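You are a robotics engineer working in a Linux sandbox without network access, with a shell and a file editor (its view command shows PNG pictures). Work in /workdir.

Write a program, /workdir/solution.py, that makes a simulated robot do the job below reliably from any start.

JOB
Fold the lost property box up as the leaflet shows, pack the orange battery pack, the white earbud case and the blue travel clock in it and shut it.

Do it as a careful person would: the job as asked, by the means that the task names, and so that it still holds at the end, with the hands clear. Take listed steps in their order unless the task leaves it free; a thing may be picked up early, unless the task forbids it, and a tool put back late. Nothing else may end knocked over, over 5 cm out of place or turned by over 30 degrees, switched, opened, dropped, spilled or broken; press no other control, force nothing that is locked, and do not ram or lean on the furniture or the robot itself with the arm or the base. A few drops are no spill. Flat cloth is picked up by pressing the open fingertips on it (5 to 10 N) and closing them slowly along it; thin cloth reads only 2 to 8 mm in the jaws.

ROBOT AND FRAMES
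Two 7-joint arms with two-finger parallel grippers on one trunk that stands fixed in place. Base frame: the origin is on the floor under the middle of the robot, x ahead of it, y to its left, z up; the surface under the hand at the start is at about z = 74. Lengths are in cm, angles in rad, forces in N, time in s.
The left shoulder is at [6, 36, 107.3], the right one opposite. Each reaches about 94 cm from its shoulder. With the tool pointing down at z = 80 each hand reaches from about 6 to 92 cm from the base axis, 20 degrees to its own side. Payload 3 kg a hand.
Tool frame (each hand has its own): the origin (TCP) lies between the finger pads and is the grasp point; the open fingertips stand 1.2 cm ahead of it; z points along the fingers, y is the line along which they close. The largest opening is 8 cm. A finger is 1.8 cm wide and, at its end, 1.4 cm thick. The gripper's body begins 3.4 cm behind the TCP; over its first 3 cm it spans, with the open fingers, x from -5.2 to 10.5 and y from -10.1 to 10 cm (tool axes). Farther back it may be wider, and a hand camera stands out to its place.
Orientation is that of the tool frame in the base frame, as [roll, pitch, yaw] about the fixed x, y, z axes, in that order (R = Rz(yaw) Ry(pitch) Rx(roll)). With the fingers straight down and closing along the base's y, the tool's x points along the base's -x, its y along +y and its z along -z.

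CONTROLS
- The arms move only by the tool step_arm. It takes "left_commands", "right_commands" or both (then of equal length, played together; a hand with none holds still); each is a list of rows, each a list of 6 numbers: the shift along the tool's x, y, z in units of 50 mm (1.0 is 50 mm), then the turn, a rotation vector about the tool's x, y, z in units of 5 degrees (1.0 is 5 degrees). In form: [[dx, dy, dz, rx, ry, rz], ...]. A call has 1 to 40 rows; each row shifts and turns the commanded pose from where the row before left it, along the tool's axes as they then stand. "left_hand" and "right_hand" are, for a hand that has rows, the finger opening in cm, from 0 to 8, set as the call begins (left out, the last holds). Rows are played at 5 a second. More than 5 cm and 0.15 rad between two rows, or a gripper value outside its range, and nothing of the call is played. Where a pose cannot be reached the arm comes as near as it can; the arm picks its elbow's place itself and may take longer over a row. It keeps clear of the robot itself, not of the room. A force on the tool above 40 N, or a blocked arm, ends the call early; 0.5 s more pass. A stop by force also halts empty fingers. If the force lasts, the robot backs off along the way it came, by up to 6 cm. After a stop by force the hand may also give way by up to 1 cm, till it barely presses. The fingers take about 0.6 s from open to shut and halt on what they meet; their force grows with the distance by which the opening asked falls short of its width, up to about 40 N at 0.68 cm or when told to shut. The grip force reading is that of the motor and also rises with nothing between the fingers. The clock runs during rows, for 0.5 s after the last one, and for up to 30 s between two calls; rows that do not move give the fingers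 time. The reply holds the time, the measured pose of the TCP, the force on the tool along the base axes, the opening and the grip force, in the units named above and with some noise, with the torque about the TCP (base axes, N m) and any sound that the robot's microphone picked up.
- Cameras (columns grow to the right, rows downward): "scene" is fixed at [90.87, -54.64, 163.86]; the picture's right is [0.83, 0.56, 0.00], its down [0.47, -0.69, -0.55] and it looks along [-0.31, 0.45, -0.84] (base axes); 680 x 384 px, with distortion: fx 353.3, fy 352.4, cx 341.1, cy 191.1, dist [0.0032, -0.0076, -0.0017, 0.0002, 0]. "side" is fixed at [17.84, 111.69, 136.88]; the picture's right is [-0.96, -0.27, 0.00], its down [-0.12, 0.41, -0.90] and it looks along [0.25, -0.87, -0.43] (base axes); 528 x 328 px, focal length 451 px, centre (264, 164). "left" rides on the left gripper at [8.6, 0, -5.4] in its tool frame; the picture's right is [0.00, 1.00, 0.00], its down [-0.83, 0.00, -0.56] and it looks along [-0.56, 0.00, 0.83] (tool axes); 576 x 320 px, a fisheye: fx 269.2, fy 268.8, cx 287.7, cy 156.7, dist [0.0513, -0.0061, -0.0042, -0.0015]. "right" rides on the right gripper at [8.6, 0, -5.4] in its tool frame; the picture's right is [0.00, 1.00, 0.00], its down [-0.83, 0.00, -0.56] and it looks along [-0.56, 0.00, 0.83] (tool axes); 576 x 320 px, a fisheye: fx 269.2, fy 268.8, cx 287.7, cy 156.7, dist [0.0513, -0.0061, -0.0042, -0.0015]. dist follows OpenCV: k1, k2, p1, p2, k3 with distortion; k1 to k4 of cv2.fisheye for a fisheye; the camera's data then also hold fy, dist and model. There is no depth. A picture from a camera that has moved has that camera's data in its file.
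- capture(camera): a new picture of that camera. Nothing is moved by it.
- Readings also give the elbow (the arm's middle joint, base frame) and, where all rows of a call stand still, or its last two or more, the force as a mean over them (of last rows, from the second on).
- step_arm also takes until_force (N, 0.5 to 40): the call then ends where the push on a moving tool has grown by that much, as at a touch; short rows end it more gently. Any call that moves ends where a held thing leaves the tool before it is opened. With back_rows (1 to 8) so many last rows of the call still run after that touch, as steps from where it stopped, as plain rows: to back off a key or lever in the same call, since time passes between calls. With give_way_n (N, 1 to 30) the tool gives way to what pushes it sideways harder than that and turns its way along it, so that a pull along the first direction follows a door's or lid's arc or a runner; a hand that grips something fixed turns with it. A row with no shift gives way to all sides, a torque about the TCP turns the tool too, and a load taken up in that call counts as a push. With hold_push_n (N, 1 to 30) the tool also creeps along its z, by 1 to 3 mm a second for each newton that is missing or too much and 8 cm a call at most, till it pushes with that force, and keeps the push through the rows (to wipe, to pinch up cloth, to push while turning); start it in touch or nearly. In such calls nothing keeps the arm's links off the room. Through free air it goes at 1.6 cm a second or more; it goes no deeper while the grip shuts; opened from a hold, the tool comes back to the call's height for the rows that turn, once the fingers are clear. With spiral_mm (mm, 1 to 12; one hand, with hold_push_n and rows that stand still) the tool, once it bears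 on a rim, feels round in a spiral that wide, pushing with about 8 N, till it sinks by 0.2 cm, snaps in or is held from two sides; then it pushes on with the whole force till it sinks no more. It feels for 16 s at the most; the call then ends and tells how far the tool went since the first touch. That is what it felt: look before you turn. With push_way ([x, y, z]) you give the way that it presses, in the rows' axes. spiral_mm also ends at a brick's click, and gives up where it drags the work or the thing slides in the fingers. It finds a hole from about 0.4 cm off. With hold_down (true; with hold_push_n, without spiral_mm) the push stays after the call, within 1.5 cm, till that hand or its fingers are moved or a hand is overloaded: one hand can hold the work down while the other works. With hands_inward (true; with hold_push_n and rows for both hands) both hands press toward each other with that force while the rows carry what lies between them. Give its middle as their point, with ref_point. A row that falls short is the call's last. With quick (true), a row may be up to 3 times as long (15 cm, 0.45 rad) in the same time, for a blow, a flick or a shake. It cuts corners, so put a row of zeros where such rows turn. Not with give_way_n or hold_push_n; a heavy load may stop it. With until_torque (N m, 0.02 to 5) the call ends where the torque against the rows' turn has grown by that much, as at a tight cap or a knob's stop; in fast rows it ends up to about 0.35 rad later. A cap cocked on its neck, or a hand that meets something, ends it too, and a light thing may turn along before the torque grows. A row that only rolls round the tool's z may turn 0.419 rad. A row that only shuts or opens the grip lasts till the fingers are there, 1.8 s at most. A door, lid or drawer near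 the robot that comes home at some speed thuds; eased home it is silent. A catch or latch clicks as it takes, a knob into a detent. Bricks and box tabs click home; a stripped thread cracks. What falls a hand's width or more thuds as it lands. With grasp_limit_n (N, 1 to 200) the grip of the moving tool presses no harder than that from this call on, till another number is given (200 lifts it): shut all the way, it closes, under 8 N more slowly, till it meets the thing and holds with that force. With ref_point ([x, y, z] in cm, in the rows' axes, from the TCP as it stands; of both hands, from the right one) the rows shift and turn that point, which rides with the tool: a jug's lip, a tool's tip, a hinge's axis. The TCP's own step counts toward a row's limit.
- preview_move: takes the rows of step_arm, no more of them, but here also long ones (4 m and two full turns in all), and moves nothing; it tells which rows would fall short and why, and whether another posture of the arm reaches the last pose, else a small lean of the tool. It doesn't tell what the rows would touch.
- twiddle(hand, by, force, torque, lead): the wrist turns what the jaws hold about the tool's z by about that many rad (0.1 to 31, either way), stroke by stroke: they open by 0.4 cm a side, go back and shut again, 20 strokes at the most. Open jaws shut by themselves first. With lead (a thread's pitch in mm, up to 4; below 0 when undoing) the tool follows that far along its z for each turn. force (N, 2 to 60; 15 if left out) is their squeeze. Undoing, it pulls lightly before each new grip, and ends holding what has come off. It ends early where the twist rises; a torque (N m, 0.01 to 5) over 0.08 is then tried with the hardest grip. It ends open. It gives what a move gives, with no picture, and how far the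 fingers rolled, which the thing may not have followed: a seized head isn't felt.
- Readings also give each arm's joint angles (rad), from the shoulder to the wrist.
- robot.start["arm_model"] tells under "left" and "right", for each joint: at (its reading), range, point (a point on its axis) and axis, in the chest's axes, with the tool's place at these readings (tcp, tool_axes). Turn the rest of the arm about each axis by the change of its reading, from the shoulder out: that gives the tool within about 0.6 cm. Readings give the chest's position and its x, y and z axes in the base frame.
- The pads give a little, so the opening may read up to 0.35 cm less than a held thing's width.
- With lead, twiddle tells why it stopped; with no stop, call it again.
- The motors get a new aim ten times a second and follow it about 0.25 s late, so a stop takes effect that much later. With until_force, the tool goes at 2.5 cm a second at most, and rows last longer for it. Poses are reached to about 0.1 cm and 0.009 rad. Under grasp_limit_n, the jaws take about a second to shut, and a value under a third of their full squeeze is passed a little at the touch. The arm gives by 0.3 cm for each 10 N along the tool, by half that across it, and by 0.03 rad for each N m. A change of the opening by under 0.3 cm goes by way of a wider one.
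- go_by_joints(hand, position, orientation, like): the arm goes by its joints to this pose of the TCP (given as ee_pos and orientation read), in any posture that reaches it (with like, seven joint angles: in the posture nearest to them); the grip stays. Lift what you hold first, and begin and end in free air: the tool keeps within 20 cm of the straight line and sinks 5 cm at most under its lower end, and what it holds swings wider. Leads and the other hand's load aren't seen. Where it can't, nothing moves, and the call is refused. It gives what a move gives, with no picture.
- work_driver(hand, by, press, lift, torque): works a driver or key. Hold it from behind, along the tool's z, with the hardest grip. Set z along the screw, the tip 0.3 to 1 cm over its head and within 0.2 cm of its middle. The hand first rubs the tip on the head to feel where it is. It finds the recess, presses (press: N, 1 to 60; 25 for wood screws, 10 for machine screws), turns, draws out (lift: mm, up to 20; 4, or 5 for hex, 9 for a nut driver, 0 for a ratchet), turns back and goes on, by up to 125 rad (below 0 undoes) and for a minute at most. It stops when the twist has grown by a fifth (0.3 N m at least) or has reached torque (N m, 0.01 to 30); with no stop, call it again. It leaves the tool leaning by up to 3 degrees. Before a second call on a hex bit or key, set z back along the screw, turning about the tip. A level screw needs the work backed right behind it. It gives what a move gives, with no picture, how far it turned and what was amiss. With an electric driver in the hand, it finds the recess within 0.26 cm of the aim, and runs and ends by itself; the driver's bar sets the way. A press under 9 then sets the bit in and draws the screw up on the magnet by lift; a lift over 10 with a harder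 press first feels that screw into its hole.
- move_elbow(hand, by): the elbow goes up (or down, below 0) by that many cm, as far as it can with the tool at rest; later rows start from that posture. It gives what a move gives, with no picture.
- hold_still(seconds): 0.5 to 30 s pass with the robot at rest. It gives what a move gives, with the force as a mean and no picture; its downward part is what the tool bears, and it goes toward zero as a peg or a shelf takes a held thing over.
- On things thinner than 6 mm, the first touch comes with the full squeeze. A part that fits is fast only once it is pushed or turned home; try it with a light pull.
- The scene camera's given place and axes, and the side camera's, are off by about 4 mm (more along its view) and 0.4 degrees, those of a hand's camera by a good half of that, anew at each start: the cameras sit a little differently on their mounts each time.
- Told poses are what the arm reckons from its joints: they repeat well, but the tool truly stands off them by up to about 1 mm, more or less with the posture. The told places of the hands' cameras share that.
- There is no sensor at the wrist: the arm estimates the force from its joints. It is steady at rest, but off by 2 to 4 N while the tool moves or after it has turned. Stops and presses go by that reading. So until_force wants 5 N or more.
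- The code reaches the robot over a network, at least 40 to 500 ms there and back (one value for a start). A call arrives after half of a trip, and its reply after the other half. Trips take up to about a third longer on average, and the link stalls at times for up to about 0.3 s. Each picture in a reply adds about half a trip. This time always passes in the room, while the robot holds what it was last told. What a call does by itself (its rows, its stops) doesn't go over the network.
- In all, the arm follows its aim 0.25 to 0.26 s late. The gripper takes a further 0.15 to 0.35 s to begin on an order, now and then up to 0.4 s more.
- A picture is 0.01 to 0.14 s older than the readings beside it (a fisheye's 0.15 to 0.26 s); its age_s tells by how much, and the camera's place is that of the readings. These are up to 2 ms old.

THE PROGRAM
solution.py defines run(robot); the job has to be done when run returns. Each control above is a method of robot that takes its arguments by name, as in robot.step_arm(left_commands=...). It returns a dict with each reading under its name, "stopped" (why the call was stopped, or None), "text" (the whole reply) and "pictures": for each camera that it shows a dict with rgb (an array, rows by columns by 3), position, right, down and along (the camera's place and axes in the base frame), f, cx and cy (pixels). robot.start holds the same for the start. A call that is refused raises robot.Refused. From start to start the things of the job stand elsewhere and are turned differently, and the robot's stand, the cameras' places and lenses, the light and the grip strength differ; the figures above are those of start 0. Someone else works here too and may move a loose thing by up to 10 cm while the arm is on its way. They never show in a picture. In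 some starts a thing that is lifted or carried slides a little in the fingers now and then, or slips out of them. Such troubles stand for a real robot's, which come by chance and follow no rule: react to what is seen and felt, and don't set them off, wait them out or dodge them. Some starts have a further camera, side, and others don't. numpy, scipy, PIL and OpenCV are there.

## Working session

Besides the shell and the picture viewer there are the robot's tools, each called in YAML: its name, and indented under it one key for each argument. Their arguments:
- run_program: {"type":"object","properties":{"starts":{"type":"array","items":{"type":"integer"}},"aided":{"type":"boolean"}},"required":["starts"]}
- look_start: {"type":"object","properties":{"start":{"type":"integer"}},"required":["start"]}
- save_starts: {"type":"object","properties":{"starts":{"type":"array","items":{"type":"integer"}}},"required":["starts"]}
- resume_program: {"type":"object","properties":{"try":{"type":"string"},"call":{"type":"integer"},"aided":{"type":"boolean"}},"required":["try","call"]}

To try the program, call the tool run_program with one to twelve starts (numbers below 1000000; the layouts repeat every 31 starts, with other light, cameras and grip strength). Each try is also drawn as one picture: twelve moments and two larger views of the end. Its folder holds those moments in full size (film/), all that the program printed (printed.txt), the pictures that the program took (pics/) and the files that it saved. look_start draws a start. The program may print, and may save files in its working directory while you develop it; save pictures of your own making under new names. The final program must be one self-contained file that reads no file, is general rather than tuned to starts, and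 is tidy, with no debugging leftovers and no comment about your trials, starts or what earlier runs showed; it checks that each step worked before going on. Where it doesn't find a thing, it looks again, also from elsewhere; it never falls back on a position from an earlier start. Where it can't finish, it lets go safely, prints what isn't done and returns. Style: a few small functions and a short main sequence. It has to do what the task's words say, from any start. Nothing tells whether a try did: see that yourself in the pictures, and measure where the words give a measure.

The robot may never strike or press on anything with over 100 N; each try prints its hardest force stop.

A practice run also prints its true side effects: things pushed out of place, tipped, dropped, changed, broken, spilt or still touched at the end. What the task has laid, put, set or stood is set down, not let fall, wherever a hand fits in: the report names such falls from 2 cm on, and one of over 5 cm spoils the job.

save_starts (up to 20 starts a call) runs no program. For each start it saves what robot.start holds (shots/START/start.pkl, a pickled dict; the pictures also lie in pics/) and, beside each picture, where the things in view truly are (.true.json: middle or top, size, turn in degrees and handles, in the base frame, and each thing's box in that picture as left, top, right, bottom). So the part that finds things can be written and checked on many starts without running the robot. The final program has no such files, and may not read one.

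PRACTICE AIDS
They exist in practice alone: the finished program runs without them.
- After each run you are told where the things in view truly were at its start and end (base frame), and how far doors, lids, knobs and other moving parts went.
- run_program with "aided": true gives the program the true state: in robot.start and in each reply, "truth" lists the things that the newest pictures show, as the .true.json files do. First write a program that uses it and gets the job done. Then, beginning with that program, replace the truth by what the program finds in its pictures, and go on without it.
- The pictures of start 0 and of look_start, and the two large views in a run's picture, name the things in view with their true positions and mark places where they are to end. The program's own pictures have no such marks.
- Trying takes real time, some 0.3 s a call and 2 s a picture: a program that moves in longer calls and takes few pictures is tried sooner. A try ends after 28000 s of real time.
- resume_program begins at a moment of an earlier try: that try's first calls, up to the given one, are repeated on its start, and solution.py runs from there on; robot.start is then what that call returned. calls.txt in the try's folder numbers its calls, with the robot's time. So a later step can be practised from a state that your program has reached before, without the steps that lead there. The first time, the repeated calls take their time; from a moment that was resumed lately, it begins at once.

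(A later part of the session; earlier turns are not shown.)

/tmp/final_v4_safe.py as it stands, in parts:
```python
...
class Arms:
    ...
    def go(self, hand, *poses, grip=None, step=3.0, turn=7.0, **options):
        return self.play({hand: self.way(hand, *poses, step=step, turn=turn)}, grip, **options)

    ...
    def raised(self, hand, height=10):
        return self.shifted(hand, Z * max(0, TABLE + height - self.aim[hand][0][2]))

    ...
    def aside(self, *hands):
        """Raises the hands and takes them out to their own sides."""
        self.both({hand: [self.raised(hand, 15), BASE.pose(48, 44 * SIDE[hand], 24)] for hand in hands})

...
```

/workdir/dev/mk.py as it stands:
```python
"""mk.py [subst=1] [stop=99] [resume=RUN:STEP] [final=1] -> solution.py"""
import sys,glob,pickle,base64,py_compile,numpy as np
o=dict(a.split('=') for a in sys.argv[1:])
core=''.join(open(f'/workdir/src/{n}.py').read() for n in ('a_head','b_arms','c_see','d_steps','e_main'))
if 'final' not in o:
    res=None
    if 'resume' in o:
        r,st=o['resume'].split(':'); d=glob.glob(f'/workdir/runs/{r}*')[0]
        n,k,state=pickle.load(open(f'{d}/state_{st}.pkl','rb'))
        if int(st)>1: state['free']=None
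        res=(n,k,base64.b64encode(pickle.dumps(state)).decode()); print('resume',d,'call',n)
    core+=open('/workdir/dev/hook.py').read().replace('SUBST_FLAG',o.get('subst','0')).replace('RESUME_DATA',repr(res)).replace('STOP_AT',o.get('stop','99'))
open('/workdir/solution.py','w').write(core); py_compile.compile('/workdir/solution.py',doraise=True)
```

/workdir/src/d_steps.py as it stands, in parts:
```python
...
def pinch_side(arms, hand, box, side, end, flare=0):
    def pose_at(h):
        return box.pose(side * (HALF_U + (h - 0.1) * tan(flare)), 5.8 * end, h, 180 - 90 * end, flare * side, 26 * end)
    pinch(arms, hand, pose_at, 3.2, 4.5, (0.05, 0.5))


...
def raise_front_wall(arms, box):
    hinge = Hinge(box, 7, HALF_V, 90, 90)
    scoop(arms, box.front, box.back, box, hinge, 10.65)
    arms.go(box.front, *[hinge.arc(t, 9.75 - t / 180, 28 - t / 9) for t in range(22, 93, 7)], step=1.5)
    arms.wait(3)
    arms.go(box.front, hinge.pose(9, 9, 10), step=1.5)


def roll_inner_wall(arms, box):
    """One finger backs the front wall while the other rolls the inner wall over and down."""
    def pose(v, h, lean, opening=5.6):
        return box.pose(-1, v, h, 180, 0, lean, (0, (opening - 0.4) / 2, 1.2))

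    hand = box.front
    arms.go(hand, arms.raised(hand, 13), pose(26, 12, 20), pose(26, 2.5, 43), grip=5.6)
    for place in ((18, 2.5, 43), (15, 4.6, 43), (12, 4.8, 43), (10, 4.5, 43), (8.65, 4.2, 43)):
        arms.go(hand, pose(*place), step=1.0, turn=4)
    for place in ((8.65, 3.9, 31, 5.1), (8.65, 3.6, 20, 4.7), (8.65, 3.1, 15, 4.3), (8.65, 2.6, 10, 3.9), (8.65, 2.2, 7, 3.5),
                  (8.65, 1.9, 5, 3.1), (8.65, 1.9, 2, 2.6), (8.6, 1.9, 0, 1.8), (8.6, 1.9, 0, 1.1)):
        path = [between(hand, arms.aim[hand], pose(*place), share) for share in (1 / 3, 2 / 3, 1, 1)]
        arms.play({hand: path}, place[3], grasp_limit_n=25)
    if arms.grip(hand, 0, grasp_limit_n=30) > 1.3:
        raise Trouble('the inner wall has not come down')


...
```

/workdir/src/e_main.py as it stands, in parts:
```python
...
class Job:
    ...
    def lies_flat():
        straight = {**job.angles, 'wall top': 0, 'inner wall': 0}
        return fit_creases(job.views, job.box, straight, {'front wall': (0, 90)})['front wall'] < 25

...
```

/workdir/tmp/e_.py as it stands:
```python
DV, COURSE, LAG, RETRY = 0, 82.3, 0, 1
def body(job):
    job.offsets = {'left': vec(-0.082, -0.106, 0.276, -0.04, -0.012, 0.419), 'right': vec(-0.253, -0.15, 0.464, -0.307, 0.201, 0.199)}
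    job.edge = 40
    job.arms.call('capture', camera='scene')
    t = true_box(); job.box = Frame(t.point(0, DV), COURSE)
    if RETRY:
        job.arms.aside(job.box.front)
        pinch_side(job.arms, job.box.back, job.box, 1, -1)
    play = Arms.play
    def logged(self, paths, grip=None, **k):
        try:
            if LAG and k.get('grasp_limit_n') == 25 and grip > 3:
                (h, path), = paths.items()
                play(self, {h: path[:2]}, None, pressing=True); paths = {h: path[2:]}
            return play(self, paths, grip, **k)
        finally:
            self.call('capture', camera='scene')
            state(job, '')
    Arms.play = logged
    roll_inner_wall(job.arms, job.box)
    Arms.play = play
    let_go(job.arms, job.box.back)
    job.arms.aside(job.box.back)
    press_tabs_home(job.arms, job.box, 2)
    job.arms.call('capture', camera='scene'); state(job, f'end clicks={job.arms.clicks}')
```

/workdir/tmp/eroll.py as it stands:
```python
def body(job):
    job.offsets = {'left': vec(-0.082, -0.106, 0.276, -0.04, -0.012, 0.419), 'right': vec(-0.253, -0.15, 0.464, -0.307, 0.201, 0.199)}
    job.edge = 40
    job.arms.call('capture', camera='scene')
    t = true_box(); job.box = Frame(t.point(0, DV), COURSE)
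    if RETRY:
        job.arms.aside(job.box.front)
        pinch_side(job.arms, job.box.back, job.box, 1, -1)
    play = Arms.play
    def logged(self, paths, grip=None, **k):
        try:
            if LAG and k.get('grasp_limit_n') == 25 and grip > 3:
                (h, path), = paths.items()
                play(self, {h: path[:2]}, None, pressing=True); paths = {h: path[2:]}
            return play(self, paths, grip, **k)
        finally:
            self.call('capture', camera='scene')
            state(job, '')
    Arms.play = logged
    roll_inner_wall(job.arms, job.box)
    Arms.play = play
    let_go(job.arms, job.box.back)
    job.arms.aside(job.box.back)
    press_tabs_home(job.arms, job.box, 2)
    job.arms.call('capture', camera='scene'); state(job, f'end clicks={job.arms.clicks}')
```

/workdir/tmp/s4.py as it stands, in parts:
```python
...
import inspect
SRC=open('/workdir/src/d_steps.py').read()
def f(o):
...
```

```bash
cd /workdir && python3 - <<'E'
p='src/d_steps.py'; s=open(p).read()
old=s[s.index('def roll_inner_wall'):s.index("    for place in ((8.65, 3.9, 31, 5.1)")]
new='''def roll_inner_wall(arms, box, creased):
    """One finger backs the front wall while the other rolls the inner wall over and down.

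    A wall that is creased already leans inward at its top, and is met lower than a straight one.
    """
    def pose(v, h, lean, opening=5.6):
        return box.pose(-1, v, h, 180, 0, lean, (0, (opening - 0.4) / 2, 1.2))

    hand = box.front
    low = ((18, 2.5, 43), (14, 2.5, 43), (11.5, 2.8, 40), (9.8, 3.2, 36), (8.65, 3.6, 32))
    high = ((18, 2.5, 43), (15, 4.6, 43), (12, 4.8, 43), (10, 4.5, 43), (8.65, 4.2, 43))
    arms.go(hand, arms.raised(hand, 13), pose(26, 12, 20), pose(26, 2.5, 43), grip=5.6)
    for place in low if creased else high:
        arms.go(hand, pose(*place), step=1.0, turn=4)
'''
s=s.replace(old,new); open(p,'w').write(s)
p='src/e_main.py'; s=open(p).read()
s=s.replace('''        job.arms.aside(job.box.front)
        pinch_side(job.arms, job.box.back, job.box, 1, -1)
        if n == 0 or lies_flat():
            raise_front_wall(job.arms, job.box)
        roll_inner_wall(job.arms, job.box)
''','''        creased = n > 0 and not lies_flat()
        job.arms.aside(job.box.front)
        pinch_side(job.arms, job.box.back, job.box, 1, -1)
        if not creased:
            raise_front_wall(job.arms, job.box)
        roll_inner_wall(job.arms, job.box, creased)
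''')
open(p,'w').write(s)
p='tmp/eroll.py'; s=open(p).read()
s=s.replace('roll_inner_wall(job.arms, job.box)','roll_inner_wall(job.arms, job.box, RETRY)'); open(p,'w').write(s)
E
(echo "DV, COURSE, LAG, RETRY = 0, 82.3, 0, 1"; cat tmp/eroll.py) > tmp/e_.py; python3 dev/x.py tmp/e_.py
```

```text
(no output)
```

resume_program:
  try: "076_start270"
  call: 265
  aided: true

```text
start 270: the program ran to its end; ended at 638 s after 49 calls; force stops 0; side effects: none; picture: runs/084_start270/film.png
truly, at the start (base frame, cm): lost property box middle [61.5, -7.3, 74.1], turned 168.0 degrees; orange battery pack middle [79.6, -39.5, 75.0], turned 87.0 degrees; lost property box inside top [61.5, -7.4, 74.2], turned 168.0 degrees; white earbud case middle [75.6, -49.5, 75.1], turned -176.0 degrees; blue travel clock middle [63.0, 19.4, 74.9], turned 110.0 degrees; lost property box lid flap middle [55.0, -38.7, 74.1], turned to 0.0 degrees (shut 90.0, open 0.0); lost property box right lid wing middle [46.0, -26.6, 74.1], turned to 0.0 degrees (shut 90.0, open 0.0); lost property box lid middle [57.1, -28.6, 74.1], turned to 0.0 degrees (shut 90.0, open 0.0); lost property box right front ear middle [51.9, 6.1, 74.1], turned to -0.0 degrees (shut 90.0, open 0.0); lost property box inner wall middle [65.0, 9.1, 74.1], turned to -0.0 degrees (shut 90.0, open 0.0); lost property box wall top middle [64.4, 6.3, 74.1], turned to -0.0 degrees (shut 90.0, open 0.0); lost property box front wall middle [63.8, 3.6, 74.1], turned to -0.0 degrees (shut 90.0, open 0.0); lost property box right back ear middle [47.4, -15.6, 74.1], turned to 0.0 degrees (shut 90.0, open 0.0); lost property box right side middle [49.6, -4.8, 74.1], turned to 0.0 degrees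 (shut 90.0, open 0.0); lost property box left lid wing middle [68.1, -31.3, 74.1], turned to 0.0 degrees (shut 90.0, open 0.0); lost property box back wall middle [59.3, -18.1, 74.1], turned to -0.0 degrees (shut 90.0, open 0.0)
truly, at the end (base frame, cm): lost property box middle [52.3, 0.0, 74.1], turned 172.0 degrees; orange battery pack middle [79.6, -39.5, 75.0], turned 87.0 degrees; lost property box inside top [52.3, -0.1, 74.2], turned 172.0 degrees; white earbud case middle [75.6, -49.5, 75.1], turned -176.0 degrees; blue travel clock middle [73.5, 19.5, 74.9], turned 89.0 degrees; lost property box wall top middle [53.4, 8.2, 79.3], turned to 86.5 degrees (shut 90.0, open 0.0); lost property box inner wall middle [53.3, 7.9, 76.8], turned to 92.7 degrees (shut 90.0, open 0.0); lost property box front wall middle [53.4, 8.4, 76.7], turned to 89.5 degrees (shut 90.0, open 0.0); lost property box right front ear middle [46.8, 9.1, 76.6], turned to 89.6 degrees (shut 90.0, open 0.0); lost property box left front ear middle [60.0, 7.3, 76.7], turned to 89.6 degrees (shut 90.0, open 0.0); lost property box right side middle [42.8, 1.3, 76.7], turned to 91.1 degrees (shut 90.0, open 0.0); lost property box left side middle [61.8, -1.3, 76.7], turned to 90.2 degrees (shut 90.0, open 0.0); lost property box right back ear middle [44.4, -7.3, 76.6], turned to 88.4 degrees (shut 90.0, open 0.0); lost property box left back ear middle [57.9, -9.0, 76.7], turned to 89.9 degrees (shut 90.0, open 0.0); lost property box back wall middle [50.8, -10.9, 74.1], turned to -0.1 degrees (shut 90.0, open 0.0); lost property box lid flap middle [47.9, -31.7, 74.1], turned to 0.9 degrees (shut 90.0, open 0.0)
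truly, parts that move: lost property box lid flap turns from 90 (shut) to 0 (open) degrees: 0 at the start, 0 to 1 on the way, 0.9 at the end; lost property box right lid wing turns from 90 (shut) to 0 (open) degrees: 0 at the start, 0 to 0.1 on the way, 0.1 at the end; lost property box lid turns from 90 (shut) to 0 (open) degrees: 0 at the start, 0 to 0 on the way, 0 at the end; lost property box right front ear turns from 90 (shut) to 0 (open) degrees: -0 at the start, -0 to 91.1 on the way, 89.6 at the end; lost property box inner wall turns from 90 (shut) to 0 (open) degrees: -0 at the start, -0 to 107.5 on the way, 92.7 at the end; lost property box wall top turns from 90 (shut) to 0 (open) degrees: -0 at the start, -0 to 87.7 on the way, 86.5 at the end; lost property box front wall turns from 90 (shut) to 0 (open) degrees: -0 at the start, -0 to 90 on the way, 89.5 at the end; lost property box right back ear turns from 90 (shut) to 0 (open) degrees: 0 at the start, 0 to 88.5 on the way, 88.4 at the end
 [-0.65 24.12  4.28] F [-0. -0. -0.] 5.61 0.0 FW=41 WT=38 IW=44 BW=-0 lid=0 flap=1 NS=92 NW=0 NBE=88 NFE=91 FS=90 FW=1 FBE=90 FFE=87
 [-0.73 16.25  4.25] F [ 0. -0.  1.] 5.61 0.2
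 [-0.75 12.22  4.23] F [ 0. -0.  1.] 5.61 0.0 FW=48 WT=43 IW=49
 [-0.77  9.57  4.51] F [-0. -1.  1.] 5.61 0.2 FW=58 WT=49 IW=55 FFE=88
 [-0.83  7.91  4.75] F [ 0.  0. -0.] 5.61 0.4 FW=64 IW=56
 [-0.83  6.57  4.93] F [-0.  1. -1.] 5.63 0.6 FW=84 FFE=89
 [-0.86  6.77  5.08] F [-0. -0. -0.] 5.14 1.3 FS=91
 [-0.85  6.81  4.33] F [-1.  1. -0.] 4.75 0.3 FS=90
 [-0.85  6.83  3.68] F [-1.  0. -0.] 4.26 0.0 FW=86 WT=55 IW=60
 [-0.78  6.91  2.9 ] F [ 0. -0.  2.] 3.89 0.5 FW=85 WT=62 IW=68
 [-1.12  7.08  2.36] F [ 1. -2.  0.] 3.49 0.3 FW=86 WT=57 IW=82
 [-1.    7.2   1.96] F [ 0. -1.  1.] 3.09 0.5 FW=88 WT=66
 [-1.04  7.48  2.02] F [-1. -2.  0.] 2.6 1.0 WT=67 IW=85
 [-1.09  7.74  1.82] F [-1. -2.  1.] 1.76 1.2 FW=89 WT=74 IW=89
 [-1.15  8.1   1.92] F [-1. -0.  0.] 1.11 1.5 WT=78 IW=94 NFE=90
 [-1.19  8.29  1.9 ] F [-2.  1.  0.] 0.61 34.3 WT=73 IW=108
end clicks=2 [-1.21  8.22 10.76] F [ 0. -1.  0.] 3.02 0.1 WT=86 IW=93
```

```bash
cd /workdir && sed -i 's/Frame(t.point(0, DV), COURSE)/Frame(t.point(0, DV), COURSE or t.course)/' tmp/eroll.py && (echo "DV, COURSE, LAG, RETRY = -0.2, None, 0, 1"; cat tmp/eroll.py) > tmp/e_.py; python3 dev/x.py tmp/e_.py
```

```text
(no output)
```

resume_program:
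  try: "076_start270"
  call: 326
  aided: true

```text
start 270: the program ran to its end; ended at 773 s after 50 calls; force stops 2, the hardest at 48 N; side effects: none; picture: runs/085_start270/film.png
truly, at the start (base frame, cm): lost property box middle [61.5, -7.3, 74.1], turned 168.0 degrees; orange battery pack middle [79.6, -39.5, 75.0], turned 87.0 degrees; lost property box inside top [61.5, -7.4, 74.2], turned 168.0 degrees; white earbud case middle [75.6, -49.5, 75.1], turned -176.0 degrees; blue travel clock middle [63.0, 19.4, 74.9], turned 110.0 degrees; lost property box lid flap middle [55.0, -38.7, 74.1], turned to 0.0 degrees (shut 90.0, open 0.0); lost property box right lid wing middle [46.0, -26.6, 74.1], turned to 0.0 degrees (shut 90.0, open 0.0); lost property box lid middle [57.1, -28.6, 74.1], turned to 0.0 degrees (shut 90.0, open 0.0); lost property box right front ear middle [51.9, 6.1, 74.1], turned to -0.0 degrees (shut 90.0, open 0.0); lost property box inner wall middle [65.0, 9.1, 74.1], turned to -0.0 degrees (shut 90.0, open 0.0); lost property box wall top middle [64.4, 6.3, 74.1], turned to -0.0 degrees (shut 90.0, open 0.0); lost property box front wall middle [63.8, 3.6, 74.1], turned to -0.0 degrees (shut 90.0, open 0.0); lost property box right back ear middle [47.4, -15.6, 74.1], turned to 0.0 degrees (shut 90.0, open 0.0); lost property box right side middle [49.6, -4.8, 74.1], turned to 0.0 degrees (shut 90.0, open 0.0); lost property box left lid wing middle [68.1, -31.3, 74.1], turned to 0.0 degrees (shut 90.0, open 0.0); lost property box back wall middle [59.3, -18.1, 74.1], turned to -0.0 degrees (shut 90.0, open 0.0)
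truly, at the end (base frame, cm): lost property box middle [53.0, -1.3, 74.1], turned 173.0 degrees; orange battery pack middle [79.6, -39.5, 75.0], turned 87.0 degrees; lost property box inside top [53.0, -1.4, 74.2], turned 173.0 degrees; white earbud case middle [75.6, -49.5, 75.1], turned -176.0 degrees; blue travel clock middle [73.5, 19.5, 74.9], turned 89.0 degrees; lost property box wall top middle [54.0, 6.9, 79.3], turned to 86.6 degrees (shut 90.0, open 0.0); lost property box inner wall middle [53.9, 6.6, 76.8], turned to 92.6 degrees (shut 90.0, open 0.0); lost property box front wall middle [54.0, 7.1, 76.7], turned to 89.5 degrees (shut 90.0, open 0.0); lost property box right front ear middle [47.4, 7.7, 76.6], turned to 89.6 degrees (shut 90.0, open 0.0); lost property box left front ear middle [60.6, 6.0, 76.7], turned to 89.6 degrees (shut 90.0, open 0.0); lost property box right side middle [43.5, -0.2, 76.7], turned to 91.0 degrees (shut 90.0, open 0.0); lost property box left side middle [62.5, -2.5, 76.7], turned to 89.9 degrees (shut 90.0, open 0.0); lost property box right back ear middle [45.3, -8.7, 76.6], turned to 88.4 degrees (shut 90.0, open 0.0); lost property box left back ear middle [58.8, -10.3, 76.7], turned to 89.8 degrees (shut 90.0, open 0.0); lost property box back wall middle [51.6, -12.3, 74.1], turned to -0.1 degrees (shut 90.0, open 0.0); lost property box lid flap middle [49.1, -33.2, 74.1], turned to 0.8 degrees (shut 90.0, open 0.0)
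truly, parts that move: lost property box lid flap turns from 90 (shut) to 0 (open) degrees: 0 at the start, 0 to 1 on the way, 0.8 at the end; lost property box right lid wing turns from 90 (shut) to 0 (open) degrees: 0 at the start, 0 to 0.1 on the way, 0.1 at the end; lost property box lid turns from 90 (shut) to 0 (open) degrees: 0 at the start, -1.3 to 0.1 on the way, 0 at the end; lost property box right front ear turns from 90 (shut) to 0 (open) degrees: -0 at the start, -0 to 91.1 on the way, 89.6 at the end; lost property box inner wall turns from 90 (shut) to 0 (open) degrees: -0 at the start, -0 to 106.1 on the way, 92.6 at the end; lost property box wall top turns from 90 (shut) to 0 (open) degrees: -0 at the start, -0 to 87.7 on the way, 86.6 at the end; lost property box front wall turns from 90 (shut) to 0 (open) degrees: -0 at the start, -0 to 90 on the way, 89.5 at the end; lost property box right back ear turns from 90 (shut) to 0 (open) degrees: 0 at the start, 0 to 88.5 on the way, 88.4 at the end
 [-0.82 23.96  4.29] F [-0. -1.  1.] 5.59 0.0 FW=51 WT=50 IW=39 BW=-0 lid=0 flap=1 NS=91 NW=0 NBE=88 NFE=89 FS=90 FW=1 FBE=90 FFE=88
 [-0.96 16.03  4.25] F [-0. -1.  0.] 5.59 0.1
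 [-0.9  12.08  4.3 ] F [ 0. -1.  1.] 5.59 0.1
 [-0.94  9.41  4.43] F [ 0. -2.  1.] 5.59 0.0 FW=62 WT=54 IW=49
 [-0.88  7.72  4.73] F [-0.  1.  1.] 5.63 1.9 FW=66 WT=51
 [-0.86  6.84  4.94] F [-0.  4. -1.] 5.8 7.5 FW=77 WT=43 FFE=89
 [-0.72  6.66  5.11] F [0. 0. 1.] 5.14 0.9 FW=86 IW=47 FS=91
 [-0.8   6.63  4.39] F [-1. -0.  0.] 4.75 0.3 WT=53 IW=49 FS=90
 [-0.75  6.84  3.54] F [-1. -1.  1.] 4.35 0.0 FW=84 WT=61 IW=56
 [-0.69  6.95  2.96] F [-0. -1. -1.] 3.86 0.9 FW=85 WT=66 IW=63
 [-0.83  6.99  2.35] F [ 0. -1.  2.] 3.49 0.4 FW=87 WT=69 IW=69
 [-0.89  7.26  2.05] F [ 1. -2.  2.] 3.09 0.2 WT=72 IW=74
 [-0.9   7.44  1.89] F [-1. -2.  0.] 2.58 0.3 FW=88 WT=75 IW=77
 [-0.96  7.78  1.89] F [-2. -2. -0.] 1.78 0.9 WT=81 IW=82
 [-0.96  8.16  1.94] F [-1. -3. -0.] 1.15 1.0 FW=89 WT=76 IW=97
 [-0.98  8.24  1.93] F [-1. -1.  0.] 0.61 35.0 WT=74 IW=106
end clicks=2 [-0.92  8.23 10.87] F [-0. -1. -0.] 3.02 0.1 WT=87 IW=93
```

```bash
cd /workdir && python3 dev/mk.py final=1 && cp solution.py tmp/final_v5.py && rm -rf src_bak_v5 && cp -r src src_bak_v5 && python3 -m py_compile solution.py && diff tmp/final_v4.py solution.py; wc solution.py; grep -nE "truth|pickle|open\(|imwrite|TRUTH|DETAIL|LOG" solution.py; python3 -m pyflakes solution.py 2>&1 | head
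```

```text
821,822c821,825
< def roll_inner_wall(arms, box):
<     """One finger backs the front wall while the other rolls the inner wall over and down."""
---
> def roll_inner_wall(arms, box, creased):
>     """One finger backs the front wall while the other rolls the inner wall over and down.
> 
>     A wall that is creased already leans inward at its top, and is met lower than a straight one.
>     """
826a830,831
>     low = ((18, 2.5, 43), (14, 2.5, 43), (11.5, 2.8, 40), (9.8, 3.2, 36), (8.65, 3.6, 32))
>     high = ((18, 2.5, 43), (15, 4.6, 43), (12, 4.8, 43), (10, 4.5, 43), (8.65, 4.2, 43))
828c833
<     for place in ((18, 2.5, 43), (15, 4.6, 43), (12, 4.8, 43), (10, 4.5, 43), (8.65, 4.2, 43), (8.65, 3.9, 31), (8.65, 3.6, 20)):
---
>     for place in low if creased else high:
830,831c835,836
<     for place in ((8.65, 3.1, 15, 5.1), (8.65, 2.6, 10, 4.6), (8.65, 2.2, 7, 4.0), (8.65, 1.9, 5, 3.4),
<                   (8.65, 1.9, 2, 2.6), (8.6, 1.9, 0, 1.8), (8.6, 1.9, 0, 1.1)):
---
>     for place in ((8.65, 3.9, 31, 5.1), (8.65, 3.6, 20, 4.7), (8.65, 3.1, 15, 4.3), (8.65, 2.6, 10, 3.9), (8.65, 2.2, 7, 3.5),
>                   (8.65, 1.9, 5, 3.1), (8.65, 1.9, 2, 2.6), (8.6, 1.9, 0, 1.8), (8.6, 1.9, 0, 1.1)):
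834c839,840
<     arms.grip(hand, 0, grasp_limit_n=30)
---
>     if arms.grip(hand, 0, grasp_limit_n=30) > 1.3:
>         raise Trouble('the inner wall has not come down')
1429c1435,1440
<     def act(_):
---
>     def lies_flat():
>         straight = {**job.angles, 'wall top': 0, 'inner wall': 0}
>         return fit_creases(job.views, job.box, straight, {'front wall': (0, 90)})['front wall'] < 25
> 
>     def act(n):
>         creased = n > 0 and not lies_flat()
1432,1433c1443,1445
<         raise_front_wall(job.arms, job.box)
<         roll_inner_wall(job.arms, job.box)
---
>         if not creased:
>             raise_front_wall(job.arms, job.box)
>         roll_inner_wall(job.arms, job.box, creased)
 1541  8688 68980 solution.py
python3.13: No module named pyflakes
```

run_program:
  starts: [301,279,280,281,282,291]

```text
start 301: the program ran to its end; ended at 1205 s after 487 calls; force stops 1, the hardest at 41 N; side effects: none; picture: runs/086_start301/film.png
truly, at the start (base frame, cm): lost property box middle [61.5, -7.3, 74.1], turned 168.0 degrees; orange battery pack middle [79.6, -39.5, 75.0], turned 87.0 degrees; lost property box inside top [61.5, -7.4, 74.2], turned 168.0 degrees; white earbud case middle [75.6, -49.5, 75.1], turned -176.0 degrees; blue travel clock middle [63.0, 19.4, 74.9], turned 110.0 degrees; lost property box lid flap middle [55.0, -38.7, 74.1], turned to 0.0 degrees (shut 90.0, open 0.0); lost property box right front ear middle [51.9, 6.1, 74.1], turned to -0.0 degrees (shut 90.0, open 0.0); lost property box lid middle [57.1, -28.6, 74.1], turned to 0.0 degrees (shut 90.0, open 0.0); lost property box inner wall middle [65.0, 9.1, 74.1], turned to -0.0 degrees (shut 90.0, open 0.0); lost property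 box right lid wing middle [46.0, -26.6, 74.1], turned to 0.0 degrees (shut 90.0, open 0.0); lost property box wall top middle [64.4, 6.3, 74.1], turned to -0.0 degrees (shut 90.0, open 0.0); lost property box front wall middle [63.8, 3.6, 74.1], turned to -0.0 degrees (shut 90.0, open 0.0); lost property box right side middle [49.6, -4.8, 74.1], turned to 0.0 degrees (shut 90.0, open 0.0); lost property box left lid wing middle [68.1, -31.3, 74.1], turned to 0.0 degrees (shut 90.0, open 0.0); lost property box back wall middle [59.3, -18.1, 74.1], turned to -0.0 degrees (shut 90.0, open 0.0); lost property box right back ear middle [47.4, -15.6, 74.1], turned to 0.0 degrees (shut 90.0, open 0.0)
truly, at the end (base frame, cm): lost property box middle [54.0, 17.1, 74.1], turned -180.0 degrees; orange battery pack middle [54.0, 12.0, 75.2], turned 178.0 degrees; lost property box inside top [54.0, 16.9, 74.2], turned -180.0 degrees; white earbud case middle [58.5, 18.8, 75.3], turned -176.0 degrees; blue travel clock middle [49.4, 18.9, 75.1], turned 90.0 degrees; lost property box wall top middle [53.9, 25.3, 79.3], turned to 85.4 degrees (shut 90.0, open 0.0); lost property box back wall middle [54.0, 8.5, 76.7], turned to 87.7 degrees (shut 90.0, open 0.0); lost property box front wall middle [53.9, 25.5, 76.7], turned to 89.5 degrees (shut 90.0, open 0.0); lost property box lid flap middle [53.9, 24.7, 77.1], turned to 87.5 degrees (shut 90.0, open 0.0); lost property box inner wall middle [53.9, 25.0, 76.8], turned to 93.8 degrees (shut 90.0, open 0.0); lost property box left back ear middle [60.8, 8.9, 76.6], turned to 89.5 degrees (shut 90.0, open 0.0); lost property box left front ear middle [60.6, 25.3, 76.6], turned to 89.6 degrees (shut 90.0, open 0.0); lost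 property box right front ear middle [47.2, 25.2, 76.7], turned to 89.6 degrees (shut 90.0, open 0.0); lost property box right back ear middle [47.2, 8.8, 76.7], turned to 89.6 degrees (shut 90.0, open 0.0); lost property box lid middle [54.0, 16.5, 79.3], turned to 92.4 degrees (shut 90.0, open 0.0); lost property box left lid wing middle [63.1, 16.9, 77.2], turned to 94.9 degrees (shut 90.0, open 0.0)
truly, parts that move: lost property box lid flap turns from 90 (shut) to 0 (open) degrees: 0 at the start, 0 to 121 on the way, 87.5 at the end; lost property box right front ear turns from 90 (shut) to 0 (open) degrees: -0 at the start, -44.7 to 141.1 on the way, 89.6 at the end; lost property box lid turns from 90 (shut) to 0 (open) degrees: 0 at the start, -2.4 to 92.4 on the way, 92.4 at the end; lost property box inner wall turns from 90 (shut) to 0 (open) degrees: -0 at the start, -0 to 108.4 on the way, 93.8 at the end; lost property box right lid wing turns from 90 (shut) to 0 (open) degrees: 0 at the start, 0 to 157.3 on the way, 92.5 at the end; lost property box wall top turns from 90 (shut) to 0 (open) degrees: -0 at the start, -0 to 99.6 on the way, 85.4 at the end; lost property box front wall turns from 90 (shut) to 0 (open) degrees: -0 at the start, -0 to 90.6 on the way, 89.5 at the end; lost property box right side turns from 90 (shut) to 0 (open) degrees: 0 at the start, 0 to 154.9 on the way, 89.2 at the end
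pressing the tabs home: stopped in row 29 (left hand): the force on the tool passed its limit at 41 N (the readings are from after the stop); the commanded pose is now the measured one
The box is folded, packed and shut.

start 279: the program ran to its end; ended at 1031 s after 485 calls; force stops 0; side effects: none; picture: runs/086_start279/film.png
truly, at the start (base frame, cm): lost property box middle [49.7, 7.8, 74.1], turned -168.0 degrees; orange battery pack middle [46.3, -35.9, 75.0], turned 117.0 degrees; lost property box inside top [49.7, 7.7, 74.2], turned -168.0 degrees; white earbud case middle [62.0, -49.9, 75.1], turned -145.0 degrees; blue travel clock middle [64.1, 34.8, 74.9], turned 67.0 degrees; lost property box lid flap middle [56.4, -23.5, 74.1], turned to 0.0 degrees (shut 90.0, open 0.0); lost property box right lid wing middle [43.3, -16.2, 74.1], turned to 0.0 degrees (shut 90.0, open 0.0); lost property box lid middle [54.3, -13.5, 74.1], turned to 0.0 degrees (shut 90.0, open 0.0); lost property box left front ear middle [59.3, 21.3, 74.1], turned to -0.0 degrees (shut 90.0, open 0.0); lost property box left side middle [61.7, 10.4, 74.1], turned to 0.0 degrees (shut 90.0, open 0.0); lost property box right back ear middle [40.1, -5.5, 74.1], turned to 0.0 degrees (shut 90.0, open 0.0); lost property box front wall middle [47.4, 18.7, 74.1], turned to -0.0 degrees (shut 90.0, open 0.0); lost property box left lid wing middle [65.4, -11.5, 74.1], turned to 0.0 degrees (shut 90.0, open 0.0); lost property box wall top middle [46.8, 21.4, 74.1], turned to -0.0 degrees (shut 90.0, open 0.0); lost property box back wall middle [52.0, -3.0, 74.1], turned to -0.0 degrees (shut 90.0, open 0.0); lost property box inner wall middle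 [46.2, 24.2, 74.1], turned to -0.0 degrees (shut 90.0, open 0.0)
truly, at the end (base frame, cm): lost property box middle [49.1, 17.0, 74.1], turned -179.0 degrees; orange battery pack middle [49.2, 12.1, 75.2], turned -180.0 degrees; lost property box inside top [49.1, 16.9, 74.2], turned -179.0 degrees; white earbud case middle [53.6, 18.8, 75.3], turned 180.0 degrees; blue travel clock middle [44.3, 18.8, 75.1], turned 90.0 degrees; lost property box wall top middle [49.0, 25.2, 79.3], turned to 88.3 degrees (shut 90.0, open 0.0); lost property box front wall middle [49.0, 25.5, 76.7], turned to 89.5 degrees (shut 90.0, open 0.0); lost property box back wall middle [49.2, 8.4, 76.7], turned to 87.7 degrees (shut 90.0, open 0.0); lost property box lid flap middle [49.0, 24.6, 77.0], turned to 87.2 degrees (shut 90.0, open 0.0); lost property box inner wall middle [49.0, 24.9, 76.8], turned to 90.9 degrees (shut 90.0, open 0.0); lost property box left front ear middle [55.7, 25.3, 76.7], turned to 89.6 degrees (shut 90.0, open 0.0); lost property box left back ear middle [56.0, 8.8, 76.7], turned to 89.5 degrees (shut 90.0, open 0.0); lost property box right front ear middle [42.3, 25.2, 76.7], turned to 89.6 degrees (shut 90.0, open 0.0); lost property box right back ear middle [42.3, 8.7, 76.7], turned to 89.5 degrees (shut 90.0, open 0.0); lost property box lid middle [49.1, 16.4, 79.2], turned to 92.6 degrees (shut 90.0, open 0.0); lost property box left lid wing middle [58.2, 16.9, 77.2], turned to 94.0 degrees (shut 90.0, open 0.0)
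truly, parts that move: lost property box lid flap turns from 90 (shut) to 0 (open) degrees: 0 at the start, 0 to 120.1 on the way, 87.2 at the end; lost property box right lid wing turns from 90 (shut) to 0 (open) degrees: 0 at the start, 0 to 158.3 on the way, 92.3 at the end; lost property box lid turns from 90 (shut) to 0 (open) degrees: 0 at the start, -2.2 to 92.6 on the way, 92.6 at the end; lost property box left front ear turns from 90 (shut) to 0 (open) degrees: -0 at the start, -48.9 to 142.4 on the way, 89.6 at the end; lost property box left side turns from 90 (shut) to 0 (open) degrees: 0 at the start, -0.1 to 155 on the way, 89.7 at the end; lost property box right back ear turns from 90 (shut) to 0 (open) degrees: 0 at the start, -60.5 to 159.1 on the way, 89.5 at the end; lost property box front wall turns from 90 (shut) to 0 (open) degrees: -0 at the start, -0 to 90.6 on the way, 89.5 at the end; lost property box left lid wing turns from 90 (shut) to 0 (open) degrees: 0 at the start, -0.1 to 160.5 on the way, 94 at the end
The box is folded, packed and shut.

start 280: the program ran to its end; ended at 1062 s after 479 calls; force stops 0; side effects: none; picture: runs/086_start280/film.png
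truly, at the start (base frame, cm): lost property box middle [68.5, 1.4, 74.1], turned 172.0 degrees; orange battery pack middle [60.3, -35.3, 75.1], turned 73.0 degrees; lost property box inside top [68.5, 1.3, 74.2], turned 172.0 degrees; white earbud case middle [75.1, -40.8, 75.1], turned 144.0 degrees; blue travel clock middle [61.1, 40.8, 74.9], turned 138.0 degrees; lost property box right lid wing middle [54.2, -19.0, 74.1], turned to 0.0 degrees (shut 90.0, open 0.0); lost property box lid middle [65.5, -20.2, 74.1], turned to -0.0 degrees (shut 90.0, open 0.0); lost property box lid flap middle [64.0, -30.4, 74.1], turned to -0.0 degrees (shut 90.0, open 0.0); lost property box right back ear middle [54.9, -7.8, 74.1], turned to 0.0 degrees (shut 90.0, open 0.0); lost property box back wall middle [67.0, -9.6, 74.1], turned to -0.0 degrees (shut 90.0, open 0.0); lost property box left lid wing middle [76.6, -22.1, 74.1], turned to 0.0 degrees (shut 90.0, open 0.0); lost property box left back ear middle [79.0, -11.2, 74.1], turned to 0.0 degrees (shut 90.0, open 0.0); lost property box right front ear middle [58.0, 14.1, 74.1], turned to 0.0 degrees (shut 90.0, open 0.0); lost property box inner wall middle [70.9, 17.9, 74.1], turned to -0.0 degrees (shut 90.0, open 0.0); lost property box wall top middle [70.5, 15.2, 74.1], turned to -0.0 degrees (shut 90.0, open 0.0); lost property box right side middle [56.4, 3.1, 74.1], turned to 0.0 degrees (shut 90.0, open 0.0)
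truly, at the end (base frame, cm): lost property box middle [63.5, 17.0, 74.1], turned -179.0 degrees; orange battery pack middle [63.4, 12.1, 75.2], turned 0.0 degrees; lost property box inside top [63.5, 16.8, 74.2], turned -179.0 degrees; white earbud case middle [67.9, 18.8, 75.3], turned -179.0 degrees; blue travel clock middle [58.7, 18.9, 75.1], turned -179.0 degrees; lost property box wall top middle [63.4, 25.2, 79.3], turned to 85.9 degrees (shut 90.0, open 0.0); lost property box front wall middle [63.4, 25.4, 76.7], turned to 89.5 degrees (shut 90.0, open 0.0); lost property box lid flap middle [63.4, 24.6, 77.0], turned to 87.4 degrees (shut 90.0, open 0.0); lost property box back wall middle [63.6, 8.4, 76.7], turned to 87.7 degrees (shut 90.0, open 0.0); lost property box inner wall middle [63.4, 24.9, 76.8], turned to 93.3 degrees (shut 90.0, open 0.0); lost property box left front ear middle [70.1, 25.3, 76.7], turned to 89.6 degrees (shut 90.0, open 0.0); lost property box left back ear middle [70.4, 8.8, 76.7], turned to 89.5 degrees (shut 90.0, open 0.0); lost property box right front ear middle [56.7, 25.1, 76.7], turned to 89.6 degrees (shut 90.0, open 0.0); lost property box right back ear middle [56.7, 8.6, 76.7], turned to 89.5 degrees (shut 90.0, open 0.0); lost property box lid middle [63.5, 16.4, 79.3], turned to 92.5 degrees (shut 90.0, open 0.0); lost property box left lid wing middle [72.6, 16.9, 77.2], turned to 94.9 degrees (shut 90.0, open 0.0)
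truly, parts that move: lost property box right lid wing turns from 90 (shut) to 0 (open) degrees: 0 at the start, 0 to 158.7 on the way, 92.8 at the end; lost property box lid turns from 90 (shut) to 0 (open) degrees: -0 at the start, -0.7 to 92.5 on the way, 92.5 at the end; lost property box lid flap turns from 90 (shut) to 0 (open) degrees: -0 at the start, -0.6 to 119.3 on the way, 87.4 at the end; lost property box right back ear turns from 90 (shut) to 0 (open) degrees: 0 at the start, -58.2 to 159.6 on the way, 89.5 at the end; lost property box back wall turns from 90 (shut) to 0 (open) degrees: -0 at the start, -0.2 to 90.5 on the way, 87.7 at the end; lost property box left lid wing turns from 90 (shut) to 0 (open) degrees: 0 at the start, -0.1 to 162.1 on the way, 94.9 at the end; lost property box left back ear turns from 90 (shut) to 0 (open) degrees: 0 at the start, -44.9 to 158.5 on the way, 89.5 at the end; lost property box right front ear turns from 90 (shut) to 0 (open) degrees: 0 at the start, -53.1 to 140.5 on the way, 89.6 at the end
The box is folded, packed and shut.

start 281: the program ran to its end; ended at 1252 s after 515 calls; force stops 0; side effects: none; picture: runs/086_start281/film.png
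truly, at the start (base frame, cm): lost property box middle [64.1, 16.0, 74.1], turned 162.0 degrees; orange battery pack middle [56.6, -33.9, 75.0], turned -115.0 degrees; lost property box inside top [64.1, 15.9, 74.2], turned 162.0 degrees; white earbud case middle [85.7, -32.1, 75.1], turned -90.0 degrees; blue travel clock middle [69.1, 43.4, 74.9], turned 88.0 degrees; lost property box front wall middle [67.5, 26.5, 74.1], turned to -0.0 degrees (shut 90.0, open 0.0); lost property box wall top middle [68.3, 29.2, 74.1], turned to -0.0 degrees (shut 90.0, open 0.0); lost property box right front ear middle [55.9, 30.3, 74.1], turned to -0.0 degrees (shut 90.0, open 0.0); lost property box inner wall middle [69.2, 31.9, 74.1], turned to -0.0 degrees (shut 90.0, open 0.0); lost property box right side middle [52.5, 19.7, 74.1], turned to 0.0 degrees (shut 90.0, open 0.0); lost property box left front ear middle [79.1, 22.9, 74.1], turned to -0.0 degrees (shut 90.0, open 0.0); lost property box lid flap middle [54.4, -14.6, 74.1], turned to 0.0 degrees (shut 90.0, open 0.0); lost property box left side middle [75.7, 12.3, 74.1], turned to 0.0 degrees (shut 90.0, open 0.0); lost property box back wall middle [60.8, 5.4, 74.1], turned to -0.0 degrees (shut 90.0, open 0.0); lost property box right back ear middle [49.2, 9.2, 74.1], turned to 0.0 degrees (shut 90.0, open 0.0); lost property box left lid wing middle [68.2, -8.6, 74.1], turned to 0.0 degrees (shut 90.0, open 0.0)
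truly, at the end (base frame, cm): lost property box middle [58.9, 17.0, 74.1], turned -179.0 degrees; orange battery pack middle [59.0, 12.2, 75.2], turned -180.0 degrees; lost property box inside top [58.9, 16.8, 74.2], turned -179.0 degrees; white earbud case middle [63.3, 19.0, 75.3], turned 3.0 degrees; blue travel clock middle [54.4, 19.1, 75.1], turned 91.0 degrees; lost property box wall top middle [58.8, 25.2, 79.3], turned to 87.8 degrees (shut 90.0, open 0.0); lost property box front wall middle [58.8, 25.4, 76.7], turned to 89.5 degrees (shut 90.0, open 0.0); lost property box lid flap middle [58.8, 24.6, 77.1], turned to 87.5 degrees (shut 90.0, open 0.0); lost property box back wall middle [59.0, 8.4, 76.7], turned to 87.7 degrees (shut 90.0, open 0.0); lost property box inner wall middle [58.8, 24.9, 76.8], turned to 91.4 degrees (shut 90.0, open 0.0); lost property box left front ear middle [65.4, 25.3, 76.7], turned to 89.6 degrees (shut 90.0, open 0.0); lost property box left back ear middle [65.9, 8.8, 76.7], turned to 89.5 degrees (shut 90.0, open 0.0); lost property box right front ear middle [52.1, 25.1, 76.7], turned to 89.6 degrees (shut 90.0, open 0.0); lost property box right back ear middle [52.2, 8.6, 76.7], turned to 89.5 degrees (shut 90.0, open 0.0); lost property box lid middle [58.9, 16.4, 79.3], turned to 92.3 degrees (shut 90.0, open 0.0); lost property box left lid wing middle [68.0, 16.9, 77.2], turned to 94.1 degrees (shut 90.0, open 0.0)
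truly, parts that move: lost property box front wall turns from 90 (shut) to 0 (open) degrees: -0 at the start, -0.3 to 90.7 on the way, 89.5 at the end; lost property box wall top turns from 90 (shut) to 0 (open) degrees: -0 at the start, -0 to 99.6 on the way, 87.8 at the end; lost property box right front ear turns from 90 (shut) to 0 (open) degrees: -0 at the start, -53.3 to 141.4 on the way, 89.6 at the end; lost property box inner wall turns from 90 (shut) to 0 (open) degrees: -0 at the start, -0 to 100.8 on the way, 91.4 at the end; lost property box right side turns from 90 (shut) to 0 (open) degrees: 0 at the start, 0 to 157.1 on the way, 89.3 at the end; lost property box left front ear turns from 90 (shut) to 0 (open) degrees: -0 at the start, -51 to 143.7 on the way, 89.6 at the end; lost property box lid flap turns from 90 (shut) to 0 (open) degrees: 0 at the start, -1.2 to 119.7 on the way, 87.5 at the end; lost property box left side turns from 90 (shut) to 0 (open) degrees: 0 at the start, -0.1 to 155.5 on the way, 89.9 at the end
pack the white earbud case: the fingers had no room beside the white earbud case
The box is folded, packed and shut.

start 282: the program ran to its end; ended at 1134 s after 507 calls; force stops 1, the hardest at 40 N; side effects: none; picture: runs/086_start282/film.png
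truly, at the start (base frame, cm): lost property box middle [58.8, 19.8, 74.1], turned -174.0 degrees; orange battery pack middle [68.2, -28.0, 75.0], turned 176.0 degrees; lost property box inside top [58.8, 19.7, 74.2], turned -174.0 degrees; white earbud case middle [47.7, -23.9, 75.1], turned 12.0 degrees; blue travel clock middle [64.1, 47.9, 74.9], turned -63.0 degrees; lost property box right front ear middle [45.5, 29.6, 74.1], turned to -0.0 degrees (shut 90.0, open 0.0); lost property box wall top middle [57.3, 33.7, 74.1], turned to -0.0 degrees (shut 90.0, open 0.0); lost property box inner wall middle [57.0, 36.4, 74.1], turned to -0.0 degrees (shut 90.0, open 0.0); lost property box front wall middle [57.6, 30.9, 74.1], turned to -0.0 degrees (shut 90.0, open 0.0); lost property box right side middle [46.7, 18.5, 74.1], turned to 0.0 degrees (shut 90.0, open 0.0); lost property box left front ear middle [69.7, 32.3, 74.1], turned to -0.0 degrees (shut 90.0, open 0.0); lost property box lid flap middle [62.4, -12.0, 74.1], turned to 0.0 degrees (shut 90.0, open 0.0); lost property box right back ear middle [47.9, 7.6, 74.1], turned to 0.0 degrees (shut 90.0, open 0.0); lost property box left side middle [71.0, 21.2, 74.1], turned to 0.0 degrees (shut 90.0, open 0.0); lost property box back wall middle [60.0, 8.8, 74.1], turned to -0.0 degrees (shut 90.0, open 0.0); lost property box lid middle [61.2, -1.8, 74.1], turned to 0.0 degrees (shut 90.0, open 0.0)
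truly, at the end (base frame, cm): lost property box middle [48.8, 16.9, 74.1], turned -179.0 degrees; orange battery pack middle [48.9, 11.9, 75.2], turned -179.0 degrees; lost property box inside top [48.8, 16.7, 74.2], turned -179.0 degrees; white earbud case middle [53.2, 18.7, 75.3], turned -2.0 degrees; blue travel clock middle [44.2, 18.7, 75.1], turned -89.0 degrees; lost property box wall top middle [48.7, 25.1, 79.3], turned to 85.9 degrees (shut 90.0, open 0.0); lost property box front wall middle [48.7, 25.4, 76.7], turned to 89.5 degrees (shut 90.0, open 0.0); lost property box back wall middle [48.9, 8.3, 76.7], turned to 87.8 degrees (shut 90.0, open 0.0); lost property box inner wall middle [48.7, 24.8, 76.8], turned to 93.3 degrees (shut 90.0, open 0.0); lost property box lid flap middle [48.7, 24.5, 76.9], turned to 86.8 degrees (shut 90.0, open 0.0); lost property box left front ear middle [55.4, 25.2, 76.7], turned to 89.6 degrees (shut 90.0, open 0.0); lost property box left back ear middle [55.7, 8.7, 76.7], turned to 89.5 degrees (shut 90.0, open 0.0); lost property box right front ear middle [42.0, 25.0, 76.7], turned to 89.6 degrees (shut 90.0, open 0.0); lost property box right back ear middle [42.0, 8.6, 76.7], turned to 89.5 degrees (shut 90.0, open 0.0); lost property box lid middle [48.8, 16.3, 79.2], turned to 93.1 degrees (shut 90.0, open 0.0); lost property box left lid wing middle [57.9, 16.8, 77.1], turned to 93.8 degrees (shut 90.0, open 0.0)
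truly, parts that move: lost property box right front ear turns from 90 (shut) to 0 (open) degrees: -0 at the start, -56 to 141.3 on the way, 89.6 at the end; lost property box wall top turns from 90 (shut) to 0 (open) degrees: -0 at the start, -0 to 99.8 on the way, 85.9 at the end; lost property box inner wall turns from 90 (shut) to 0 (open) degrees: -0 at the start, -0 to 102.9 on the way, 93.3 at the end; lost property box front wall turns from 90 (shut) to 0 (open) degrees: -0 at the start, -0 to 90.7 on the way, 89.5 at the end; lost property box right side turns from 90 (shut) to 0 (open) degrees: 0 at the start, 0 to 158.3 on the way, 90.2 at the end; lost property box left front ear turns from 90 (shut) to 0 (open) degrees: -0 at the start, -52.4 to 142.4 on the way, 89.6 at the end; lost property box lid flap turns from 90 (shut) to 0 (open) degrees: 0 at the start, -0.8 to 121.5 on the way, 86.8 at the end; lost property box right back ear turns from 90 (shut) to 0 (open) degrees: 0 at the start, -61.7 to 159.3 on the way, 89.5 at the end
moving the white earbud case aside: the white earbud case is not gripped where it was seen
moving the white earbud case aside: stopped in row 1 (right hand): the held thing left the tool; the commanded pose is now the measured one
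slide the blank to the edge: stopped in row 31 (left hand): the force on the tool passed its limit at 40 N (the readings are from after the stop); the commanded pose is now the measured one
The box is folded, packed and shut.

start 291: the program ran to its end; ended at 1072 s after 526 calls; force stops 0; side effects: none; picture: runs/086_start291/film.png
truly, at the start (base frame, cm): lost property box middle [60.2, 5.1, 74.1], turned 10.0 degrees; orange battery pack middle [58.3, -29.6, 75.0], turned -75.0 degrees; lost property box inside top [60.2, 5.2, 74.2], turned 10.0 degrees; white earbud case middle [80.3, -44.8, 75.1], turned -130.0 degrees; blue travel clock middle [66.7, 45.9, 74.9], turned -138.0 degrees; lost property box back wall middle [58.3, 16.0, 74.1], turned to -0.0 degrees (shut 90.0, open 0.0); lost property box lid middle [56.5, 26.5, 74.1], turned to 0.0 degrees (shut 90.0, open 0.0); lost property box left back ear middle [46.3, 13.9, 74.1], turned to 0.0 degrees (shut 90.0, open 0.0); lost property box right back ear middle [70.3, 17.9, 74.1], turned to 0.0 degrees (shut 90.0, open 0.0); lost property box left lid wing middle [45.3, 25.0, 74.1], turned to 0.0 degrees (shut 90.0, open 0.0); lost property box right lid wing middle [67.6, 28.8, 74.1], turned to 0.0 degrees (shut 90.0, open 0.0); lost property box inner wall middle [63.0, -11.4, 74.1], turned to -0.0 degrees (shut 90.0, open 0.0); lost property box left side middle [48.1, 3.0, 74.1], turned to 0.0 degrees (shut 90.0, open 0.0); lost property box right side middle [72.2, 7.1, 74.1], turned to 0.0 degrees (shut 90.0, open 0.0); lost property box lid flap middle [54.8, 36.7, 74.1], turned to 0.0 degrees (shut 90.0, open 0.0); lost property box wall top middle [62.5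, -8.7, 74.1], turned to -0.0 degrees (shut 90.0, open 0.0)
truly, at the end (base frame, cm): lost property box middle [59.0, -17.0, 74.1], turned -1.0 degrees; orange battery pack middle [59.0, -12.3, 75.2], turned -1.0 degrees; lost property box inside top [59.0, -16.8, 74.2], turned -1.0 degrees; white earbud case middle [63.3, -19.0, 75.3], turned 179.0 degrees; blue travel clock middle [54.4, -19.1, 75.1], turned -91.0 degrees; lost property box wall top middle [59.0, -25.2, 79.3], turned to 86.7 degrees (shut 90.0, open 0.0); lost property box front wall middle [59.0, -25.4, 76.7], turned to 89.5 degrees (shut 90.0, open 0.0); lost property box back wall middle [59.1, -8.4, 76.7], turned to 87.7 degrees (shut 90.0, open 0.0); lost property box inner wall middle [59.0, -24.9, 76.8], turned to 92.5 degrees (shut 90.0, open 0.0); lost property box lid flap middle [59.0, -24.6, 76.9], turned to 86.9 degrees (shut 90.0, open 0.0); lost property box right front ear middle [65.6, -25.3, 76.7], turned to 89.6 degrees (shut 90.0, open 0.0); lost property box right back ear middle [65.9, -8.8, 76.7], turned to 89.5 degrees (shut 90.0, open 0.0); lost property box left front ear middle [52.3, -25.1, 76.7], turned to 89.6 degrees (shut 90.0, open 0.0); lost property box left back ear middle [52.3, -8.7, 76.7], turned to 89.5 degrees (shut 90.0, open 0.0); lost property box lid middle [59.0, -16.4, 79.2], turned to 92.9 degrees (shut 90.0, open 0.0); lost property box right lid wing middle [68.1, -16.8, 77.1], turned to 94.7 degrees (shut 90.0, open 0.0)
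truly, parts that move: lost property box back wall turns from 90 (shut) to 0 (open) degrees: -0 at the start, -0.2 to 90.5 on the way, 87.7 at the end; lost property box lid turns from 90 (shut) to 0 (open) degrees: 0 at the start, -0.8 to 92.9 on the way, 92.9 at the end; lost property box left back ear turns from 90 (shut) to 0 (open) degrees: 0 at the start, -40.5 to 157.4 on the way, 89.5 at the end; lost property box right back ear turns from 90 (shut) to 0 (open) degrees: 0 at the start, -48.7 to 158.6 on the way, 89.5 at the end; lost property box left lid wing turns from 90 (shut) to 0 (open) degrees: 0 at the start, 0 to 156.8 on the way, 91.7 at the end; lost property box right lid wing turns from 90 (shut) to 0 (open) degrees: 0 at the start, -0.1 to 162.4 on the way, 94.7 at the end; lost property box inner wall turns from 90 (shut) to 0 (open) degrees: -0 at the start, -0 to 105 on the way, 92.5 at the end; lost property box left side turns from 90 (shut) to 0 (open) degrees: 0 at the start, 0 to 152.8 on the way, 89.9 at the end
pack the blue travel clock: stopped in row 9 (left hand): the held thing left the tool; the commanded pose is now the measured one
pack the blue travel clock: the fingers had no room beside the blue travel clock
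The box is folded, packed and shut.
```

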